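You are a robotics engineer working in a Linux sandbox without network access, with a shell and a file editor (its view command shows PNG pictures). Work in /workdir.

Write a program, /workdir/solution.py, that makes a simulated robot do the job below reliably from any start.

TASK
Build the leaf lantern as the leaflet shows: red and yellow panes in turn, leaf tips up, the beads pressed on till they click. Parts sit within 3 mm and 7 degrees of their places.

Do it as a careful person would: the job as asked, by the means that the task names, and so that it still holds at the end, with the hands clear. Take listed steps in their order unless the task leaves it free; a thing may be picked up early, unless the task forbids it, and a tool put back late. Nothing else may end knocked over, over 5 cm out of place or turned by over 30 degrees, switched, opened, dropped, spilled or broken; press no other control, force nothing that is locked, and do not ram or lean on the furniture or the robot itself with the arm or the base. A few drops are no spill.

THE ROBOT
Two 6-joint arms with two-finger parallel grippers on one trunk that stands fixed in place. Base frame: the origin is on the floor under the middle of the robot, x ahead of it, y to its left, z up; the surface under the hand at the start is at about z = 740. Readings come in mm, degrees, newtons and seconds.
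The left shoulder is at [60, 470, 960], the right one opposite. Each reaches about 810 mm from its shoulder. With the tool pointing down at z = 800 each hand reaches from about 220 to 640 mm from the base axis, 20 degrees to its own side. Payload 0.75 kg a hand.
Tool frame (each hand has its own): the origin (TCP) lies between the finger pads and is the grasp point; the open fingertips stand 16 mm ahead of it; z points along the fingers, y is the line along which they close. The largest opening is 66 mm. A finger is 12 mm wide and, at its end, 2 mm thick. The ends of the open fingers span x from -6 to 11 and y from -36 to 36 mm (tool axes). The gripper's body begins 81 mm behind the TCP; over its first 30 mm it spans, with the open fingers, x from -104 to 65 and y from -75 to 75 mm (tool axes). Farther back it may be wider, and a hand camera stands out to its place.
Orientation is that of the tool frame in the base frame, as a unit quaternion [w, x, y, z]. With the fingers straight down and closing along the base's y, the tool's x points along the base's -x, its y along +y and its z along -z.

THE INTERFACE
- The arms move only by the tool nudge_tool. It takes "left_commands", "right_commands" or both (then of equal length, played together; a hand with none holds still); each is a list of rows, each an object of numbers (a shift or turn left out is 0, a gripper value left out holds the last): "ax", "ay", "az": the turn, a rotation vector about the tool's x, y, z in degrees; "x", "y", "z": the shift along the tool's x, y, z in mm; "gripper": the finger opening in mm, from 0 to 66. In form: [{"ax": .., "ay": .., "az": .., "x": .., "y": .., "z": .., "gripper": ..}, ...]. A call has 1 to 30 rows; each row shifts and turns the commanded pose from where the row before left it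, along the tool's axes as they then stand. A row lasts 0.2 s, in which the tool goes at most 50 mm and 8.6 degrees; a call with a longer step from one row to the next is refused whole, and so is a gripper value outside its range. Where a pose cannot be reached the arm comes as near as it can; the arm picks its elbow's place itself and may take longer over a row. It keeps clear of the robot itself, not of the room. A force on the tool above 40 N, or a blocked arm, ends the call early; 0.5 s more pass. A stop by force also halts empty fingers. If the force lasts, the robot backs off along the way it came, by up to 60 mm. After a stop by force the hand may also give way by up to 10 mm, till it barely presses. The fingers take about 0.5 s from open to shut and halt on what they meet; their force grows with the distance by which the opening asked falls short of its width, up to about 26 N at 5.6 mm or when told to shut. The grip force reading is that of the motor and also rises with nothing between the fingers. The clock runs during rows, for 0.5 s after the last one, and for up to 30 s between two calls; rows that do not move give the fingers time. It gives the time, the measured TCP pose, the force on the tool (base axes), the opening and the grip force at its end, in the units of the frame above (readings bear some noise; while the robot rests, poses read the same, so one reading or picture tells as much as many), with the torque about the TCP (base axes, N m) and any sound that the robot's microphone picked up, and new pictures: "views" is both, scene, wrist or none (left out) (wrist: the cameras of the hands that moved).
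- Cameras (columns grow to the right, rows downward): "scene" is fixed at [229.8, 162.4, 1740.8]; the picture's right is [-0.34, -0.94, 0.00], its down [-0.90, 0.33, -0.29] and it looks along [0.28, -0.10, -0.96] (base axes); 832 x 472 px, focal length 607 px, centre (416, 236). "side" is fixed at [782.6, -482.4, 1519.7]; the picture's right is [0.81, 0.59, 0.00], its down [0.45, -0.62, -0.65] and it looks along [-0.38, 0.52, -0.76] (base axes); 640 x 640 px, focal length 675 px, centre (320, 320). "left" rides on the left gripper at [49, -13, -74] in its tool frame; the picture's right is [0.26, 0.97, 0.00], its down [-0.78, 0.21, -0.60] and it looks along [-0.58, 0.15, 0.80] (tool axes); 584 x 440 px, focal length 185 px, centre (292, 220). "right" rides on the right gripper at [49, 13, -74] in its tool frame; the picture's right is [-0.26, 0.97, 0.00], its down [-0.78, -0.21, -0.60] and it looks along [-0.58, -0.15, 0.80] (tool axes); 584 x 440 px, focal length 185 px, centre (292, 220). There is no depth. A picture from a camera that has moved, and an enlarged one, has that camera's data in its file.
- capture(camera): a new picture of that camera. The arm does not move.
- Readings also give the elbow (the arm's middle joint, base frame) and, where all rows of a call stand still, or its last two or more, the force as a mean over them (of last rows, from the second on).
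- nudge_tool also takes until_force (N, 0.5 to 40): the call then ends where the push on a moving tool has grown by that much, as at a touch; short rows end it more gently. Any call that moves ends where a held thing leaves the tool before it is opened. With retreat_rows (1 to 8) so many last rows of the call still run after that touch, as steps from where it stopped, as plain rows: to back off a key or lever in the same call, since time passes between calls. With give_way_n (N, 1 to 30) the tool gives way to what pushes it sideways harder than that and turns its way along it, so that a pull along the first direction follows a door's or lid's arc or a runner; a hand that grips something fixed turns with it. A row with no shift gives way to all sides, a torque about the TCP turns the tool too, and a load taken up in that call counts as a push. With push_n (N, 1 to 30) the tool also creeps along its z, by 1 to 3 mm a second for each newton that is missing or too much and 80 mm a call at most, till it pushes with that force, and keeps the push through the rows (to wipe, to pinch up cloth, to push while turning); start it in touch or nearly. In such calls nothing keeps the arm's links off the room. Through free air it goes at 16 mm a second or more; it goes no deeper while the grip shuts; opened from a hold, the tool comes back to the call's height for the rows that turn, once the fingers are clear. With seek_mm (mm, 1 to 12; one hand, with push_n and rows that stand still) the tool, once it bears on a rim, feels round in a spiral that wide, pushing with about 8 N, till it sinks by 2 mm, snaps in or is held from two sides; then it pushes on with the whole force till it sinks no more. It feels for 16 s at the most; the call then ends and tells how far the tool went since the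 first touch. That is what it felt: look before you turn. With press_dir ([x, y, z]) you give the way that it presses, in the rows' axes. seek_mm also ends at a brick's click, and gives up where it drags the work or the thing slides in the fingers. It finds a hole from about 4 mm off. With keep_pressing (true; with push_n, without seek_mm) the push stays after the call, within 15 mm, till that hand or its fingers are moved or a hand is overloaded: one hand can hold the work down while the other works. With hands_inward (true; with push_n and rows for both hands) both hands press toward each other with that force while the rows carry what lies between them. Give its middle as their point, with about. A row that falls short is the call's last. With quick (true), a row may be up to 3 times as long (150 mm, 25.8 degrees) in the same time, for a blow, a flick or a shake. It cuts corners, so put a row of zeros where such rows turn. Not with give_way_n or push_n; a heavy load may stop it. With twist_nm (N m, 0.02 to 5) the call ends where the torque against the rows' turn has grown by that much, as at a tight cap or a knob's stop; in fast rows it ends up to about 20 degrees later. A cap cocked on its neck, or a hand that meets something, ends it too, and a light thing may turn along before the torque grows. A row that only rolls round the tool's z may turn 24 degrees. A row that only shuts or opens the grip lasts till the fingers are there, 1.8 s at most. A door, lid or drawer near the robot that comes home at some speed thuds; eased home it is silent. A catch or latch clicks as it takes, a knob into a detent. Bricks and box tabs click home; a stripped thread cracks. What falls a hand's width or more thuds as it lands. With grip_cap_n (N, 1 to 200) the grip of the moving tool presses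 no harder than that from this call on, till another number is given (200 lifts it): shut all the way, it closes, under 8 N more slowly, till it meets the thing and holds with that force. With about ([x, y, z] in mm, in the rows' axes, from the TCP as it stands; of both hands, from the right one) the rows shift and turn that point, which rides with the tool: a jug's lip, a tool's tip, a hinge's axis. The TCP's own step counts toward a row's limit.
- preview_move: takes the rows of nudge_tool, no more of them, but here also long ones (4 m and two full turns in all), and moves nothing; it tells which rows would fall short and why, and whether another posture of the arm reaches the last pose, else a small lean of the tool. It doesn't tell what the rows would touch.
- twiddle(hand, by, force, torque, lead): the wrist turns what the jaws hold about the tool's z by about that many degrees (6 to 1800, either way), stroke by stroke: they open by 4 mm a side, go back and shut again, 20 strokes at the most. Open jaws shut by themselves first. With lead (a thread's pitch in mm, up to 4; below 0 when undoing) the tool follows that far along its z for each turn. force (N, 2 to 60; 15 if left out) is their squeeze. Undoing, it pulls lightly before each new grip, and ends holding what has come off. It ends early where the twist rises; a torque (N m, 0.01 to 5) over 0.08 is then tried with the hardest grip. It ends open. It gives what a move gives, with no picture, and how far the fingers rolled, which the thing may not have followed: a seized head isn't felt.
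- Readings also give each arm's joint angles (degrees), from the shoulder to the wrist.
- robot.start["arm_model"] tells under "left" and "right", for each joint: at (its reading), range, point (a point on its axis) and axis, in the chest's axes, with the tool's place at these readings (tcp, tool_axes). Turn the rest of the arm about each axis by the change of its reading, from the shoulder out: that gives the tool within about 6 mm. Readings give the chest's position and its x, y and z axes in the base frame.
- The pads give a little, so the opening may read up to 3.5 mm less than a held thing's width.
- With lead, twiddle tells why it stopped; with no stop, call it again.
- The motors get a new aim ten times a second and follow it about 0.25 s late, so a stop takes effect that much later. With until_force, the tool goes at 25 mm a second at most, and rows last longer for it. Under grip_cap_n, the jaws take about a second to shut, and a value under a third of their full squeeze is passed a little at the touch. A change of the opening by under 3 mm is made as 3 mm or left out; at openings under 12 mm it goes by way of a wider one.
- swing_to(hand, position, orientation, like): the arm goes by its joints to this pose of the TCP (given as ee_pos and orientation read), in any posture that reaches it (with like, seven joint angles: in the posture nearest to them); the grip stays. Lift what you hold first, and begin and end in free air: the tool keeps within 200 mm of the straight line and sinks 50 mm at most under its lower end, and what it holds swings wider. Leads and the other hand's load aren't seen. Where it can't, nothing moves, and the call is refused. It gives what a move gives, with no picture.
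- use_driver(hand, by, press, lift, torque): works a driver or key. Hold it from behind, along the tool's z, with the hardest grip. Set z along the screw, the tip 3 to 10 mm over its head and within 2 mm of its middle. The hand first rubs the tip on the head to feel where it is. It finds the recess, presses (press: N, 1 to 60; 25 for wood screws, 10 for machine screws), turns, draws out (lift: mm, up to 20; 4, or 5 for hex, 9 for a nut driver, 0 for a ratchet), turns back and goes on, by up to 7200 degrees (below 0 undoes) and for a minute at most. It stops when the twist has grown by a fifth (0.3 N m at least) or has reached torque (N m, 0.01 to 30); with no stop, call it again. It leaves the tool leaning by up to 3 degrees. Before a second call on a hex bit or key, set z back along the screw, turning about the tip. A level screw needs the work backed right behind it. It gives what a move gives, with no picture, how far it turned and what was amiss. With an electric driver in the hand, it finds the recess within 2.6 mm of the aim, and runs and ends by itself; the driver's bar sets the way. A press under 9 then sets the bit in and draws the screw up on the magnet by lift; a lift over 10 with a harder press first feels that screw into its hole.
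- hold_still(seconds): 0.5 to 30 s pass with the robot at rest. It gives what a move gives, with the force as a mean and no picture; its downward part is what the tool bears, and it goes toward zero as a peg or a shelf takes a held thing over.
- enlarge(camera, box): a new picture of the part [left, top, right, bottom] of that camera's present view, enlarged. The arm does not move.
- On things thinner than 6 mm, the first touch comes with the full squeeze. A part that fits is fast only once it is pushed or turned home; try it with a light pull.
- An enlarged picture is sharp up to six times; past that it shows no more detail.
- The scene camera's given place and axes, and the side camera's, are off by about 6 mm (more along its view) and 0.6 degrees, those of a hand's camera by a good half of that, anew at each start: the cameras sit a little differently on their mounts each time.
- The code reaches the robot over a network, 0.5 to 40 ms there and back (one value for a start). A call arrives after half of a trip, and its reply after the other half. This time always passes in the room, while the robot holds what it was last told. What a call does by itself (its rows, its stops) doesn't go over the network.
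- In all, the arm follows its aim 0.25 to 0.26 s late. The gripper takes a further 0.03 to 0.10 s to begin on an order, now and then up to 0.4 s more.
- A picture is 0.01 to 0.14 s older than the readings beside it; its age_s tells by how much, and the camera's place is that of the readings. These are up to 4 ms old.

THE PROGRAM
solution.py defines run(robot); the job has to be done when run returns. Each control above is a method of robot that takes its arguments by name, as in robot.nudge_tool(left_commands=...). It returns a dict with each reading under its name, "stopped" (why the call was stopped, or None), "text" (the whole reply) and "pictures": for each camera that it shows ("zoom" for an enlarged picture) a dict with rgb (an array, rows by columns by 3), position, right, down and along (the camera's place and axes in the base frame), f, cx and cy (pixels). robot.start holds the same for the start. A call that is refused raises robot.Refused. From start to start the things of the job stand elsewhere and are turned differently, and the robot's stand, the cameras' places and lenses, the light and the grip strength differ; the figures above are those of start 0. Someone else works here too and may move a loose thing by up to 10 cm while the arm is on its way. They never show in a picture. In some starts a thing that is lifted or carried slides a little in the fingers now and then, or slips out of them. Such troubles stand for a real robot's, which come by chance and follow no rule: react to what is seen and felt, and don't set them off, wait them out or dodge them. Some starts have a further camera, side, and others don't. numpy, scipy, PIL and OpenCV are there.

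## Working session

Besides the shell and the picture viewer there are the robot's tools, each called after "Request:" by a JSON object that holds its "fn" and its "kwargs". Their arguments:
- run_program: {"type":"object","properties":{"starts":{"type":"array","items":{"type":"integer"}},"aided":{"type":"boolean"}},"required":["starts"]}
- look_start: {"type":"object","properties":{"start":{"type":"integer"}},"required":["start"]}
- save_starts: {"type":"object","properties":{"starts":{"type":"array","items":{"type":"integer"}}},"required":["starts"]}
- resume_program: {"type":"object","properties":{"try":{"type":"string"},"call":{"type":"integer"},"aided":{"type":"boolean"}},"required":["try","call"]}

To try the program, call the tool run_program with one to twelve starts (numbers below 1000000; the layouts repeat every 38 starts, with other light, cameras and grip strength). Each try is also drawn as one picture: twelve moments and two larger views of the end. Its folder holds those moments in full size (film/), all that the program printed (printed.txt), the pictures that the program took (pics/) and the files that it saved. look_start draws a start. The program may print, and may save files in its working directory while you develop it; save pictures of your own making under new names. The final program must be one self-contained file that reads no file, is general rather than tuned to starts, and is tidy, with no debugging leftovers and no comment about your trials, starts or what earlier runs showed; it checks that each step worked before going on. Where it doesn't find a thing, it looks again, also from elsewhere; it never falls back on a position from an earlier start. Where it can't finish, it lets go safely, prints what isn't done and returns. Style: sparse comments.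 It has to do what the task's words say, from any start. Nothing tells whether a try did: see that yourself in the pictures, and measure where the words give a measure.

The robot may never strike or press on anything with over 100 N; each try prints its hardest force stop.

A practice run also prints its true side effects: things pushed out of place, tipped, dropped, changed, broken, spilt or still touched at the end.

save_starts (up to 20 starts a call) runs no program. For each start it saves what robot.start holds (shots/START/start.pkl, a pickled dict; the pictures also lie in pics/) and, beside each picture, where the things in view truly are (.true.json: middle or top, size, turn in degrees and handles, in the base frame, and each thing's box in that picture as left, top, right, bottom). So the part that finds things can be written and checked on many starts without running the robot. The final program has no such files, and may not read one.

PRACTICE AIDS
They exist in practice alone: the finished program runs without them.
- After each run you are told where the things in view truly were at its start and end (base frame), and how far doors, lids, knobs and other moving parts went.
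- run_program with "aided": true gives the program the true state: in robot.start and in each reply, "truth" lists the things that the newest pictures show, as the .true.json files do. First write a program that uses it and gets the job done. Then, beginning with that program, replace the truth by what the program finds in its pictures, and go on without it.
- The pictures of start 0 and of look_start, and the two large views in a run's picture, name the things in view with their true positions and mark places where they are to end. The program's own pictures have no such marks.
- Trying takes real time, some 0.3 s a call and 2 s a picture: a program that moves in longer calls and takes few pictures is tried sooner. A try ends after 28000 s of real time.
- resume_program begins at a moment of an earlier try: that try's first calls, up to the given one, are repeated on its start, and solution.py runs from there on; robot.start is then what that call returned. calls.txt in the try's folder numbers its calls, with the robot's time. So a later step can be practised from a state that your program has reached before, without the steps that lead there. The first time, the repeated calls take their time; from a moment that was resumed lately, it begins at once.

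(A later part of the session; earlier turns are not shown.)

```bash
cd /workdir; cat src/e_sight.py; cat lib.py; cat exp_drop.py
```

```text
# ---------------------------------------------------------------- sight

Fit = collections.namedtuple("Fit", "T cov share count")
SCATTER = np.random.default_rng(0).normal(size=(1500, 6))
SLIDES = [0, 0, 31, 0, 0, -31, 0, 5, 0, -5, 0]


def doubt(shifts, turns, R=np.eye(3)):
    """The covariance of a pose from its spreads, in mm and degrees, along the axes R."""
    root = np.kron(np.eye(2), R[:3, :3]) * np.r_[shifts, np.array(turns) * RAD]
    return root @ root.T + np.diag([1e-4] * 3 + [1e-8] * 3)


def free_share(eye, pts, solids, grow):
    """What share of the way from eye to each point is clear of these bodies."""
    share, rays = np.ones(len(pts)), unit(pts - eye)
    for solid, T in solids:
        to = apply(T, solid.middle) - eye
        near = np.nonzero(to @ to - (rays @ to) ** 2 < (solid.radius + max(grow, 1)) ** 2)[0]
        if len(near):
            share[near] = np.minimum(share[near], solid.blocks(apply(inv(T), eye), apply(inv(T), pts[near]), grow))
    return share


def hidden(eye, pts, solids, grow):
    return free_share(eye, pts, solids, grow) < 1


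def outline(view, things, blockers):
    """Points on the things' edges that the view shows: places, normals in the picture, and inner colours."""
    eye, parts = view.T[:3, 3], []
    for thing in things:
        kind, sight = thing.kind, unit(apply(inv(thing.T), eye) - thing.kind.at)
        facing = (kind.face * sight).sum(1)
        rows = (facing > 0) & ((kind.beyond * sight).sum(1) <= kind.gloss * (facing > kind.gloss))
        skyward = kind.gloss and abs(thing.T[2, 0]) > 0.6
        colour = np.where(facing > kind.gloss, "grey" if skyward else kind.colour, "any")
        at = apply(thing.T, kind.at)
        rows = np.nonzero(rows & view.shows(view.project(at)))[0]
        others = blockers + [s for t in things if t is not thing for s in t.solids]
        rows = rows[~hidden(eye, at[rows], thing.solids, -0.3) & ~hidden(eye, at[rows], others, 0.8)]
        R = thing.T[:3, :3].T
        parts.append((at[rows], kind.along[rows] @ R, kind.inward[rows] @ R, colour[rows]))
    at, along, inward, colour = map(np.concatenate, zip(*parts))
    px = view.project(at)
    normal = unit((view.project(at + along * 0.1) - px) @ [[0, 1], [-1, 0]] + 1e-12)
    normal *= np.where(((view.project(at + inward * 0.1) - px) * normal).sum(1) > 0, -1, 1)[:, None]
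    return at, normal, colour


def crossings(view, px, normal, colour, reach):
    """Along each normal, the likeliest places where its colour ends, and how likely they are."""
    steps = np.arange(-reach - 3, reach + 4)
    rgb = view.colours(px[:, None] + steps[:, None] * normal[:, None])
    member = np.zeros(rgb.shape[:2])
    for name in set(colour):
        member[colour == name] = view.tint(name, rgb[colour == name])
    rgb = rgb.astype(np.float32)
    slope = np.linalg.norm(rgb[:, 2:] - rgb[:, :-2], axis=2)[:, 1:-1]
    before, here, after = slope[:, :-2], slope[:, 1:-1], slope[:, 2:]
    inner = np.maximum.reduce([member[:, :-6], member[:, 1:-5], member[:, 2:-4]])
    outer = np.minimum(member[:, 6:], member[:, 5:-1])
    contrast = here / (rgb[:, 3:-3].mean(2) + 30)
    worth = (here >= before) * (here > after) * soft(contrast, 0.04, 0.2) * inner * (1 - 0.7 * outer)
    place = steps[3:-3] + np.clip((after - before) / (4 * here - 2 * before - 2 * after + 1e-6), -1, 1)
    best = np.argsort(-worth * (1 - 0.4 * np.abs(steps[3:-3]) / reach), 1)[:, :4]
    return np.take_along_axis(place, best, 1), np.take_along_axis(worth, best, 1)


def evidence(views, things, blockers, centre, search):
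    """For each edge point: its shift by a change of pose, the crossings near it, and their noise, in pixels."""
    parts = []
    for view in views:
        at, normal, colour = outline(view, things, blockers)
        if len(at):
            p = view.local(at)
            grad = np.c_[normal, -(normal * p[:, :2]).sum(1) / p[:, 2]] * view.f / p[:, 2:] @ view.T[:3, :3].T
            J = np.c_[grad, np.cross(at - centre, grad)]
            noise = np.hypot(0.45, 0.18 * np.linalg.norm(grad, axis=1))
            reach = int(min(np.max(2.5 * np.sqrt(((J @ search) * J).sum(1)) + 3 * noise) + 2, 90))
            parts.append((J, *crossings(view, view.project(at), normal, colour, reach), noise))
    return [np.concatenate(p) for p in zip(*parts)]


def fit(things, views, blockers, F, prior, rounds=3):
    """Move the things as one with the frame F, to where their outlines lie on the pictures' edges."""
    T, search, hold = F, prior, np.linalg.inv(prior)
    for n in range(rounds):
        moved = [Thing(t.kind, T @ inv(F) @ t.T) for t in things]
        found = evidence(views, moved, blockers, T[:3, 3], search)
        if not found or len(found[0]) < 8:
            return Fit(F, prior, 0.0, 0)
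        J, place, worth, noise = found
        spread, gone = np.sqrt(((J @ search) * J).sum(1)), gap(F, T)
        step, rows, fineness = np.zeros(7), np.arange(len(J)), 0.3
        if np.median(spread / noise) > 3:
            some = rows[::1 + len(rows) // 160]
            for scale, fineness in ((1.2, 0.3), (0.35, 0.12)):
                trials = step[:6] + scale * SCATTER @ np.linalg.cholesky(search).T
                e = (place[some] - (trials @ J[some].T)[..., None]) / np.hypot(fineness * spread, 2 * noise)[some, None]
                score = (worth[some] / (1 + e * e)).max(2).mean(1)
                step[:6] = trials[np.argmax(score - 0.004 * (((trials + gone) @ hold) * (trials + gone)).sum(1))]
        # The seventh unknown is how much larger than life blur and glare make things look.
        A = np.c_[J, np.ones(len(J))]
        for share in np.array([1, 1, 0.6, 0.6, 0.3, 0.3, 0, 0, 0]) * fineness:
            width = np.hypot(share * spread, 2 * noise)
            e = place - (A @ step)[:, None]
            weight = worth / (1 + (e / width[:, None]) ** 2) ** 2
            e, weight = e[rows, weight.argmax(1)], weight.max(1)
            w = weight / width ** 2
            H = (A.T * w) @ A + block_diag(hold, 4)
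            step += np.linalg.solve(H, (A.T * w) @ e - np.r_[hold @ (gone + step[:6]), 4 * step[6]])
        T, cov = nudged(T, step[:6]), np.linalg.inv(H)[:6, :6]
        search = cov + prior * 0.03 / (n + 1) ** 2
    return Fit(T, cov, float(np.minimum(weight * 2, 1).mean()), len(J))


def mosaic(views, colour, z, xs, ys, known=()):
    """How much each place of a level has a colour, over the views that show it, and how well it is seen."""
    pts = np.stack([*np.meshgrid(xs, ys, indexing="ij"), np.full((len(xs), len(ys)), float(z))], -1)
    total, seen = np.zeros(pts.shape[:2]), np.zeros(pts.shape[:2])
    for view in views:
        px, covered = view.project(pts), np.zeros(view.size[::-1], np.uint8)
        for solid, T in known:
            corners = apply(T, solid.points)
            if view.local(corners)[:, 2].min() > 5:
                cv2.fillConvexPoly(covered, cv2.convexHull(view.project(corners).round().astype(np.int32)), 1)
        cell = np.clip(px, 0, view.size - 1).astype(int)
        free = view.shows(px) & (cv2.dilate(covered, np.ones((3, 3), np.uint8))[cell[..., 1], cell[..., 0]] == 0)
        weight = free * np.minimum(1, 220 / np.linalg.norm(pts - view.T[:3, 3], axis=-1)) ** 3
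        total += weight * view.tint(colour, view.colours(px))
        seen += weight
    return total / (seen + 0.05), seen


def peaks(score, xs, ys, apart, floor, most):
    score, found = score.copy(), []
    while score.max() > floor and len(found) < most:
        i, j = np.unravel_index(score.argmax(), score.shape)
        found.append((xs[i], ys[j], score[i, j]))
        score[np.hypot(*np.meshgrid(xs - xs[i], ys - ys[j], indexing="ij")) < apart] = 0
    return found


class Haze:
    """How much points in space have a colour in all the views, but for what the known things hide or account for."""

    def __init__(self, views, colour, solids, alike):
        self.layers = []
        for view in views:
            depth = view.depths(solids, 1.5) * view.free * (view.depths(alike, 2.5) == HORIZON)
            depth = np.kron(depth, np.ones((4, 4)))[:view.size[1], :view.size[0]]
            depth[[0, -1]] = depth[:, [0, -1]] = 0
            self.layers.append((view, depth, np.log(1 + 9 * view.tint(colour, view.smooth))))

    def __call__(self, pts):
        total, seen, flat = 0, 0, pts.reshape(-1, 3)
        for view, depth, level in self.layers:
            p = view.local(flat)
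            far = np.maximum(p[:, 2], 1e-3)
            u, v = (np.clip(view.f * p[:, k] / far + view.c[k] + 0.5, 0, view.size[k] - 1).astype(int) for k in (0, 1))
            weight = (far < depth[v, u]) * np.minimum(1, 220 / far) ** 3
            total, seen = total + weight * level[v, u], seen + weight
        return ((np.exp(total / (seen + 0.15)) - 1) / 9 * soft(seen, 0.6, 1.6)).reshape(pts.shape[:-1])


def seek(score, point):
    """The pose near a point, turned any way, that scores highest; by breeding from the best, with slides and flips."""
    random, poses = np.random.default_rng(0), np.tile(shift(*point), (4000, 1, 1))
    poses[:, :3, :3] = Rotation.from_quat(random.normal(size=(len(poses), 4))).as_matrix()
    for spread in 0.77 ** np.arange(13):
        steps = spread * random.random((len(poses), 1)) * random.normal(size=(len(poses), 6))
        poses[:, :3, 3] += 15 * steps[:, :3] + poses[:, :3, 2] * np.resize(SLIDES, len(poses))[:, None]
        poses[:, :3, :3] = Rotation.from_rotvec(0.5 * steps[:, 3:]).as_matrix() @ poses[:, :3, :3]
        poses[1::7, :3, 1:3] *= -1
        poses = poses[np.argsort(-score(poses))[:int(15 + 100 * spread)].repeat(15)]
    return poses[0]
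import glob as _g, pickle, time, sys
for _f in sorted(_g.glob('/workdir/src/[a-y]_*.py')): exec(compile(open(_f).read(),_f,'exec'))
np.set_printoptions(precision=2, suppress=True, linewidth=190)
import json
from PIL import Image
def loadpic(path):
    d=json.load(open(path[:-4]+'.json')); d['rgb']=np.array(Image.open(path).convert('RGB')); return d

import os
TIMES={}
class Counted:
    """dev wrapper: counts calls, keeps last truth"""
    def __init__(s,robot,n=0):
        s._r=robot; s.n=n; s.start=robot.start; s.Refused=robot.Refused; s.truth={}
    def __getattr__(s,k):
        f=getattr(s._r,k)
        def g(**kw):
            s.n+=1
            t=time.time(); r=f(**kw); x=TIMES.setdefault(k[:3],[0,0]); x[0]+=1; x[1]+=time.time()-t
            if isinstance(r,dict) and r.get('truth'): s.last_truth=r['truth']
            return r
        return g
_out=None
def P(*a):
    global _out
    if _out is None: _out=open('log.txt','w')
    print(*a,file=_out,flush=True)
DEG=np.r_[1,1,1,RAD,RAD,RAD]
import io
class _Pk(pickle.Pickler):
    def persistent_id(s,o):
        if isinstance(o,Counted): return 'robot'
        if isinstance(o,Kind): return 'K'+o.name
        if isinstance(o,Hand): return 'H'+('left' if o.body[-1].middle[1]<0 else 'right')
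    def reducer_override(s,o):
        if isinstance(o,type) and o.__name__ in globals() and globals()[o.__name__] is o: return _cls,(o.__name__,)
        return NotImplemented
def _cls(n): return globals()[n]
_n=[0]
def SHOW(name,views,things,blockers):
    v=views[-1]; _n[0]+=1; os.makedirs('show',exist_ok=True); fn='show/%03d_%s_%s'%(_n[0],name,things[-1].kind.name[:4])
    cv2.imwrite(fn+'.jpg',overlay(v,things,blockers)[...,::-1],[1,92]); print('    #%d'%_n[0],file=_out)
    if KEEP: pickle.dump(([dict(rgb=cv2.imencode('.png',w.rgb)[1],**{k:x for k,x in w.__dict__.items() if k not in('rgb','smooth')}) for w in views],[(t.kind.name,t.T) for t in things],[(s.points,T) for s,T in blockers]),open(fn+'.pkl','wb'))
KEEP=True
MOVES=[]
def loadshow(fn):
    V,TH,BL=pickle.load(open(fn,'rb')); out=[]
    for d in V:
        v=View.__new__(View); v.__dict__.update(d); v.rgb=cv2.imdecode(d['rgb'],1); v.smooth=cv2.GaussianBlur(v.rgb,(0,0),0.7); out.append(v)
    K={k.name:k for k in (BASE,POST,ROOF,LIGHT,PANE,BEAD)}
    return out,[Thing(K[n],T) for n,T in TH],[(Solid(p),T) for p,T in BL]
def ODD(r):
    o=[l for l in r['text'].split('\n') if l.strip() and not l.startswith(('t:','left_','right_','chest','left joints','right joints','truth'))]
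    if o or r['stopped']: P('  !!',r['stopped'],' | '.join(o)[:300])
def checkpoint(robot,state,name=''):
    with open('ck_%04d.pkl'%robot.n,'wb') as f: _Pk(f).dump(state)
    pickle.dump(MOVES,open('moves.pkl','wb')); P('checkpoint',robot.n,name,'cpu',round(time.process_time()),{k:(v[0],round(v[1]/v[0],2)) for k,v in TIMES.items()})
def restore(robot,path):
    class U(pickle.Unpickler):
        def persistent_load(s,pid): return robot if pid=='robot' else _H[pid[1:]] if pid[0]=='H' else {k.name:k for k in (BASE,POST,ROOF,LIGHT,PANE,BEAD,RACK,STAND)}[pid[1:]]
    return U(open(path,'rb')).load()
def box(c,s): return np.array(list(itertools.product(*[(c[i]-s[i],c[i]+s[i]) for i in range(3)])))
def aim(a,eye,target,prefer=None):
    """dev: tool pose whose camera at eye looks roughly at target"""
    best=None
    z0=unit(np.array(target,float)-eye)
    for dx in (0,-15,15,-30,30):
      for roll in range(0,360,10):
        x=unit(np.cross(z0,EZ) if abs(z0[2])<0.95 else np.cross(z0,EX)); C=frame(np.c_[x,np.cross(z0,x),z0],eye)@turn(EZ,roll)@turn(EX,dx)
        T=C@inv(a.cal.lens()); q=a.reachable(T)
        if q is None: continue
        low=apply(T,np.r_[box((0,0,-40),(15,45,56)),box((-20,0,-110),(85,75,30))])[:,2].min()
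        c=abs(dx)*0.02+abs(q[3])+abs(q[5])*0.5+max(0,30-low)*0.2+(prefer(T) if prefer else 0)
        if best is None or c<best[0]: best=c,T,low
    return best[1]
def loadviews(run):
    out=[]
    for d in pickle.load(open(run+'/views.pkl','rb')):
        v=View.__new__(View); v.__dict__.update(d); out.append(v)
        if not hasattr(v,'smooth'):
            v.free=True; v.smooth=cv2.GaussianBlur(v.rgb,(0,0),0.7); v.balance(np.array([0,0,4.6])); v.mask(_H[v.side].seen_solids(v.tool,v.width))
    return out
def rectify(v,T,xr,yr,S,grid=None,gamma=1.0):
    """dev: picture of the plane z=0 of frame T; x to the right, y up"""
    a,b=np.meshgrid(np.arange(xr[0],xr[1],1/S),np.arange(yr[1],yr[0],-1/S))
    px=v.project(apply(T,np.stack([a,b,0*a],-1))).astype(np.float32)
    im=cv2.remap((255*(v.rgb/255.)**gamma).astype(np.uint8),px[...,0],px[...,1],cv2.INTER_CUBIC)
    if grid:
        o=im.copy()
        for k in np.arange(math.ceil(xr[0]/grid)*grid,xr[1],grid):
            u=int(round((k-xr[0])*S)); cv2.line(o,(u,0),(u,9999),(0,255,255) if k else (255,0,0),1); cv2.putText(im,'%g'%k,(u,12),0,0.38,(255,0,255)); cv2.putText(o,'%g'%k,(u,12),0,0.38,(255,0,255))
        for k in np.arange(math.ceil(yr[0]/grid)*grid,yr[1],grid):
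            u=int(round((yr[1]-k)*S)); cv2.line(o,(0,u),(9999,u),(0,255,255) if k else (255,0,0),1); cv2.putText(im,'%g'%k,(0,u),0,0.38,(255,0,255)); cv2.putText(o,'%g'%k,(0,u),0,0.38,(255,0,255))
        im=cv2.addWeighted(im,0.55,o,0.45,0)
    return im
def side_of(v,T):
    """dev: frame whose xy plane holds T's z axis (as y) and faces the camera"""
    eye=apply(inv(T),v.T[:3,3]); n=unit(np.array([eye[0],eye[1],0])); return T@frame(np.c_[np.cross(EZ,n),EZ,n])
def odd(a): return [l for l in a.heard.split('\n') if not l.startswith(('t:','left_','right_','chest','left joints','right joints')) and 'chest axes' not in l]
_H={k:Hand(k) for k in ('left','right')}
def overlay(v,things,blockers=(),S=1,crop=None):
    """dev: outline points drawn on the picture"""
    im=cv2.resize(v.rgb,None,fx=S,fy=S,interpolation=cv2.INTER_CUBIC)
    at,n,c=outline(v,things,list(blockers)); px=(v.project(at)+0.5)*S-0.5
    for p in px: cv2.circle(im,tuple((p*16).astype(int).tolist()),12,(0,255,255),-1,cv2.LINE_AA,4)
    if crop is not None and len(px):
        lo=np.maximum(px.min(0)-crop,0).astype(int); hi=(px.max(0)+crop).astype(int); im=im[lo[1]:hi[1],lo[0]:hi[0]]
    return np.ascontiguousarray(im)
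_TB={}
def TR(robot,tag=''):
    """dev: true state of the parts in the lantern, relative to the base"""
    t=getattr(robot,'__dict__',{}).get('last_truth') or []
    for x in t:
        if x['name']=='lantern base': _TB['b']=x
    if 'b' not in _TB: return
    b=_TB['b']; c=np.array(b['centre']); out=['base %d,%d/%d/%d'%(*c[:2],b['yaw'],b['tilt'])]
    for x in t:
        d=np.array(x['centre'])-c; r=np.hypot(*d[:2]); a=math.degrees(math.atan2(d[1],d[0]))
        if r<90 and x is not b and 'light' not in x['name']:
            out.append('%s@%d r%d z%d t%d'%(x['name'].split()[-1][:2],round(a)%360,round(r),x['foot_top_z'][0]-749,x['tilt']))
    P('   T',tag,' | '.join(sorted(out)))
def pick(robot,options):
    """dev: restore the checkpoint that matches the robot's present joint angles"""
    best=None
    for o in options:
        r=Counted(robot,int(o[1])); job=restore(r,'/workdir/runs/%s/ck_%04d.pkl'%(o[0],int(o[1])))
        d=sum(np.abs(a.q-np.array(robot.start[a.side+'_joint angles'])[JOINTS]*RAD).sum() for a in job.arms)
        if best is None or d<best[0]: best=d,r,job,o
    P('resumed',best[3],best[0]); return best[1:]
def loaddrop(fn):
    V,TH,(low,high),ex=pickle.load(open(fn,'rb')); out=[]
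    for d in V:
        v=View.__new__(View); v.__dict__.update(d); v.rgb=cv2.imdecode(d['rgb'],1); v.smooth=cv2.GaussianBlur(v.rgb,(0,0),0.7); out.append(v)
    K={k.name:k for k in (BASE,POST,ROOF,LIGHT,PANE,BEAD,RACK,STAND)}
    b=Bench.__new__(Bench); b.low,b.high=low,high; b.things=[Thing(K[n],T,c) for n,T,c in TH]; ex['kind']=K[ex['kind']]
    return out,b,ex
def tile(ims,cols,w,h,fn='pics/m.png',labels=None):
    o=[]
    for i,im in enumerate(ims):
        s=min(w/im.shape[1],h/im.shape[0]); im=cv2.resize(im,None,fx=s,fy=s,interpolation=cv2.INTER_AREA)[:h,:w]
        im=np.ascontiguousarray(np.pad(im,((0,h-im.shape[0]),(0,w-im.shape[1]),(0,0))))
        if labels: cv2.putText(im,labels[i],(3,14),0,0.5,(0,0,0),3); cv2.putText(im,labels[i],(3,14),0,0.5,(255,255,255),1)
        o.append(im)
    while len(o)%cols: o.append(o[0]*0)
    Image.fromarray(np.vstack([np.hstack(o[i:i+cols]) for i in range(0,len(o),cols)])).save(fn)
import sys; sys.path.insert(0,'/workdir')
from lib import *
import lib, random
class Dropper(Counted):
    row=None
    def nudge_tool(s,**kw):
        if s.row is not None:
            k=[k for k in kw if k.endswith('commands')][0]; rows=kw[k]
            if len(rows)>7:
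                rows[min(s.row,len(rows)-3)]['gripper']=s.opening; s.row=None
        return Counted.__getattr__(s,'nudge_tool')(**kw)
def save(name,views,job,extra):
    pickle.dump(([dict(rgb=cv2.imencode('.png',w.rgb)[1],**{k:x for k,x in w.__dict__.items() if k not in('rgb','smooth')}) for w in views],
                 [(t.kind.name,t.T,t.colour) for t in job.bench.things],(job.bench.low,job.bench.high),extra),open(name+'.pkl','wb'))
def run0(robot):
    robot=Dropper(robot); job=Job(robot); job.survey(); checkpoint(robot,job,'survey')
    job.colours=['red','yellow']*3
    rng=random.Random(int(job.base.T[0,3]*1000))
    gone=[]
    for n,kind in enumerate([POST,PANE,POST,PANE,POST,PANE]):
        try:
            job.slot=rng.randrange(6); job.failures.clear()
            found=job.plan([t for t in job.loose(kind,job.slot) if t not in gone],kind,job.slot)
            thing,steps,cost=found; gone.append(thing); arm=steps[0].arm
            job.take(thing,*steps[0][1:])
            robot.row=rng.choice([1,2,2,3,3,4,5,7]); robot.opening=steps[0].grasp.opening-6 if steps[0].grasp.width<40 else 64
            row=robot.row
            try: getattr(job,steps[1].verb)(thing,*steps[1][1:])
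            except Trouble as t: P('TROUBLE',t)
            arm.thing=None; arm.opening=robot.opening; robot.row=None
            job.bench.things.remove(thing); near=thing.middle
            P('dropped',kind.name,row,near,thing.origin[:3,3])
            views=job.sweep((*near[:2],20)+ring(35,0,3),[])
            views+=job.sweep((*near[:2],20)+ring(80,0,3,60),views)
            tr=[]
            for a in job.arms[:1]:
                robot.capture(camera='scene'); tr=[x for x in robot.last_truth if kind.name in x['name']]
            known=[t.middle for t in job.bench.all(kind)]
            cand=[(min(np.linalg.norm(np.array(x['centre'])+(-11.75,10.2,-749)-k) for k in known),i) for i,x in enumerate(tr)]
            x=tr[max(cand)[1]]; c=np.array(x['centre'])+(-11.75,10.2,-749); P('truth',x,c)
            # a ball stands in for it
            ball=Thing(kind,upright(c-kind.middle),thing.colour); gone.append(ball)
            close,sights=[],[]
            for k in range(3):
                a=job.go_see(c+ring(20),(100,140,190),unlike(sights,55),[(Solid(block((-55,55),(-55,55),(-10,50))),shift(*c))])
                if a:
                    close+=job.look(a,c+block((-50,50),(-50,50),(-12,25))); sights.append(unit(close[-1].T[:3,3]-c))
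            save('drop%d'%n,views+close,job,dict(kind=kind.name,colour=thing.colour,near=near,truth=x,c=c,nsearch=len(views)))
            job.bench.things.append(ball)
            job.bench.fixed.append((Solid(block((-50,50),(-50,50),(-10,20))),shift(*c)))
        except Exception:
            import traceback; P(traceback.format_exc()); robot.row=None
            for a in job.arms:
                if a.thing: a.thing=None; a.grip(66)
    job.finish()
def run(robot):
    import traceback
    try: run0(robot)
    except Exception: P(traceback.format_exc()); print('CRASH',traceback.format_exc()[-300:])
```

```bash
cd /workdir; cat t41.py; cat t44.py; cat sub.py; grep -h '  grip' runs/033_start11[4-6]/log.txt | awk '{print $3}' | sort -n | uniq -c | awk '{printf "%s:%s ", $2, $1}'
```

```text
from lib import *
import lib,glob
lib.P=print
ims,L=[],[]
for f in sorted(glob.glob('runs/034_*/drop[%s].pkl'%sys.argv[1])):
    V,b,ex=loaddrop(f); W=[v for v in V if v.f<200]; C=V[ex['nsearch']:]; z=[v for v in C if v.f>200] or C
    # stand-ins of earlier drops become their found poses
    cache=pickle.load(open('fallen.pkl','rb')) if os.path.exists('fallen.pkl') else {}
    for (g,n),(kn,T,c) in cache.items():
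        if g==f[:17] and n<int(f[-5]):
            for t in b.things:
                if t.kind.name==kn and np.linalg.norm(t.middle-c)<0.1: t.T=T
    t=time.time(); print(f,ex['c'],ex['truth']['tilt'])
    th=b.find_fallen(W,ex['kind'],ex['colour']); print('  time',round(time.time()-t,1), th and np.linalg.norm(th.middle-ex['c']).round(1))
    v=z[0]; im=v.rgb.copy(); r=(0,0)
    if th:
        r=b.pose_fallen(th,z); print('  close',np.round(r,2),th.middle-ex['c'],round(lean(th.T)),'roll',np.round(groove_roll(z,th),2) if th.kind is POST else '', 'x-axis up %.0f'%math.degrees(math.atan2(th.T[2,1],th.T[2,0])))
        cache[f[:17],int(f[-5])]=th.kind.name,th.T,ex['c']; pickle.dump(cache,open('fallen.pkl','wb'))
        im=overlay(v,[th],b.solids(th))
        if th.kind is POST:
            for a in (60,180,300):
                if (th.T@turn(EZ,a))[:3,0]@unit(v.T[:3,3]-th.middle)>0.2:
                  for q in v.project(apply(th.T@turn(EZ,a),[(8,0,k) for k in range(20,100,12)])): cv2.circle(im,tuple(q.astype(int).tolist()),3,(255,255,0),-1)
        cv2.circle(im,tuple(v.project(apply(th.T,(0,0,th.kind.points[:,2].max()))).astype(int).tolist()),7,(255,0,255),-1)
    ims.append(im); L.append(f[14:17]+'/'+f[-5]+' %.2f %.2f'%r)
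tile(ims,6,330,260,labels=L,fn='pics/m%s.png'%sys.argv[1])
from lib import *
import lib,glob
def cases(sel=()):
  cache=pickle.load(open('fallen.pkl','rb'))
  for (g,n),(kn,T,c) in sorted(cache.items(),key=lambda x:(x[1][0],x[0])):
    if lean(T)<20 or (sel and g[-3:]+'/%d'%n not in sel): continue
    V,b,ex=loaddrop('%s/drop%d.pkl'%(g,n)); job=restore(None,glob.glob(g+'/ck_*.pkl')[0]); kind=ex['kind']
    origin=[t for t in job.bench.all(kind) if not any(np.allclose(t.T,u.T,atol=3) for u in b.all(kind))]
    th=min(origin,key=lambda t:np.linalg.norm(t.middle-c)); th.T=T
    if kind is PANE:
        for k,p in enumerate(job.bench.all(POST)): p.T=job.base.T@SLOTS[POST][k]; p.slot=k
    yield g[-3:]+'/%d'%n,job,th,n
if __name__=='__main__':
  for name,job,th,n in cases(sys.argv[1:]):
    kind=th.kind; out=[]
    others=[t for t in job.bench.all(kind) if t is not th]
    for but in ([th],[th]+others):
      obs=Obstacles(job.bench.fixed+job.bench.solids(*but)); r=t=0
      for arm in job.arms:
        for g in HANDLING[kind].grasps+GLEANING[kind]:
            g=g._replace(slack=2)
            r+=bool(postures(arm,g,kind,th.T,20)); t+=bool(taking(arm,g,kind,th.T,obs,20))
      out.append((r,t))
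    far=[np.linalg.norm((th.middle-apply(a.cal.stand(),a.chain.shoulder))[:2]).round() for a in job.arms]
    print(name,kind.name,th.middle.round(),th.T[:3,2].round(1),'reach,room',out,far)
def sub(f,a,b,n=1):
    p='/workdir/src/'+f; s=open(p).read(); assert s.count(a)==n,(f,s.count(a),a); open(p,'w').write(s.replace(a,b))
def between(f,a,b,new):
    """replace from the start of a up to (not including) b"""
    p='/workdir/src/'+f; s=open(p).read(); assert s.count(a)==1,(f,s.count(a),a); i=s.index(a); j=s.index(b,i) if b else len(s); open(p,'w').write(s[:i]+new+s[j:])grep: runs/033_start11[4-6]/log.txt: No such file or directory
```

```bash
cd /workdir; ls runs | tail -30; cat src/b_view.py | sed -n 1,110p
```

```text
026_start53
027_start38
028_start39
028_start41
028_start52
028_start55
028_start56
028_start57
028_start76
028_start78
029_start52
030_start76
031_start56
032_start76
033_start121
033_start123
033_start80
033_start84
033_start86
033_start92
033_start93
033_start94
034_start114
034_start115
034_start116
034_start117
034_start118
034_start119
034_start120
034_start122


# ---------------------------------------------------------------- pictures

HORIZON = 900.0


def soft(x, low, high):
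    return np.clip((x - low) / (high - low), 0, 1)


def tones(rgb):
    """Logarithms of red over green, green over blue, and brightness."""
    r, g, b = np.moveaxis(rgb.astype(np.float32) + 4, -1, 0)
    return np.stack([np.log(r / g), np.log(g / b), np.log((r + g + b) / 3)], -1)


TINTS = {
    "green": lambda r, y, v: soft(r, -.08, -.2) * soft(y, -.08, .02),
    "wood": lambda r, y, v: soft(v, .1, .45) * soft(r, -.18, -.05) * soft(r, .42, .28) * soft(y, .9, .6),
    "white": lambda r, y, v: soft(v, .2, .55) * soft(r, -.2, -.1) * soft(y + r, .24, .12),
    "brown": lambda r, y, v: soft(v, .3, -.1) * soft(r, .03, .16) * soft(r, .9, .65) * soft(y, 1, .7),
    "black": lambda r, y, v: soft(v, -.3, -.8) * soft(r, .4, .2),
    "grey": lambda r, y, v: np.maximum(TINTS["black"](r, y, v), soft(v, .7, .1) * soft(r, -.25, -.12) * soft(r + y, .4, .25)),
    "any": lambda r, y, v: 0 * v + 0.6,
    "orange": lambda r, y, v: soft(v, -.85, -.5) * soft(r, .22, .36) * soft(y, .17, .32) * soft(y, 1.7, 1.3),
    "rust": lambda r, y, v: soft(v, -2.2, -1.6) * soft(r, .22, .36) * soft(y, .12, .25) * soft(y, 1.9, 1.5),
    "red": lambda r, y, v: soft(r, .45, .7) * soft(y - r, -.1, -.3) * soft(v, -1.3, -.9),
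    "yellow": lambda r, y, v: soft(y - r, .5, .9) * soft(v, -.9, -.5),
}


def is_green(rgb):
    r, g, b = cv2.split(cv2.GaussianBlur(rgb, (0, 0), 1.2).astype(np.float32) + 2)
    return (g > 1.16 * r) & (g > 0.98 * b) & (g < 1.6 * b) & (g > 22)


class View:
    """A picture with its camera's pose T (x right, y down, z along the view)."""

    def __init__(self, pic):
        self.rgb = np.asarray(pic["rgb"])
        self.smooth = cv2.GaussianBlur(self.rgb, (0, 0), 0.7)
        self.f, self.c = float(pic["f"]), np.array([pic["cx"], pic["cy"]], float) - 0.5
        u, _, vt = np.linalg.svd(np.c_[pic["right"], pic["down"], pic["along"]])
        self.T = self.told = frame(u @ vt, pic["position"])
        self.size = np.array(self.rgb.shape[1::-1])
        self.tone, self.free = np.array([0, 0, 4.6]), True

    def balance(self, tone):
        """Take the colour cast and the exposure from the mat, if enough of it shows."""
        mat = self.smooth[::3, ::3][is_green(self.rgb)[::3, ::3]]
        self.tone = tone if len(mat) < 800 else (np.median(tones(mat), 0) - (-0.4, 0.13, 0)) * (0.6, 0.6, 1)

    def depths(self, solids, grow):
        """For each cell of 4 by 4 pixels, how far along the view these bodies are."""
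        px = np.stack(np.meshgrid(np.arange(2, self.size[0], 4), np.arange(2, self.size[1], 4)), -1)
        far = apply(self.T, HORIZON * self.rays(px.reshape(-1, 2)))
        return HORIZON * free_share(self.T[:3, 3], far, solids, grow).reshape(px.shape[:2])

    def mask(self, solids):
        """Leave out the parts of the picture that these bodies cover."""
        self.free = self.free & (self.depths(solids, 1.2) == HORIZON)

    def local(self, pts):
        return (np.asarray(pts, float) - self.T[:3, 3]) @ self.T[:3, :3]

    def project(self, pts):
        p = self.local(pts)
        return self.f * p[..., :2] / np.maximum(p[..., 2:], 1e-3) + self.c

    def rays(self, px):
        px = np.asarray(px, float)
        return np.concatenate([(px - self.c) / self.f, np.ones(px.shape[:-1] + (1,))], -1)

    def shows(self, px):
        at = np.clip(px, 3, self.size - 5)
        cell = (at // 4).astype(int)
        return (at == px).all(-1) & self.free[cell[..., 1], cell[..., 0]]

    def colours(self, px):
        px = np.clip(px, 0, self.size - 1).astype(np.float32)
        return cv2.remap(self.smooth, px[..., 0], px[..., 1], cv2.INTER_LINEAR)

    def tint(self, name, rgb):
        return TINTS[name](*np.moveaxis(tones(rgb) - self.tone.astype(np.float32), -1, 0))


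def grid_ridges(view):
    """Points on the mat's printed lines: their places, directions and contrasts."""
    mask = cv2.erode(is_green(view.rgb).astype(np.uint8), np.ones((5, 5), np.uint8))
    g = np.log(view.rgb.astype(np.float32).sum(2) + 12)
    g = cv2.GaussianBlur(g, (0, 0), 1.0)
    d1, d2, mid = np.array([-0.5, 0, 0.5]), np.array([1.0, -2, 1]), np.array([0.0, 1, 0])
    gx, gy, xx, yy, xy = (cv2.sepFilter2D(g, -1, a, b) for a, b in
                          ((d1, mid), (mid, d1), (d2, mid), (mid, d2), (d1, d1)))
    root = np.sqrt((xx - yy) ** 2 / 4 + xy ** 2)
    strong, weak = root - (xx + yy) / 2, root + (xx + yy) / 2
    v, u = np.nonzero((mask > 0) & (strong > 0.012) & (np.abs(weak) < 0.35 * strong))
    a = 0.5 * np.arctan2(2 * xy[v, u], (xx - yy)[v, u]) + math.pi / 2
    n = np.c_[np.cos(a), np.sin(a)]
    t = (gx[v, u] * n[:, 0] + gy[v, u] * n[:, 1]) / strong[v, u]
    keep = np.abs(t) < 0.55
    return (np.c_[u, v] + t[:, None] * n)[keep], a[keep] + math.pi / 2, strong[v, u][keep]


def line_planes(view, px, angle):
    """Normals of the planes through the camera and lines of the picture."""
    return unit(np.cross(view.rays(px), np.c_[np.cos(angle), np.sin(angle), np.zeros(len(px))]))
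```

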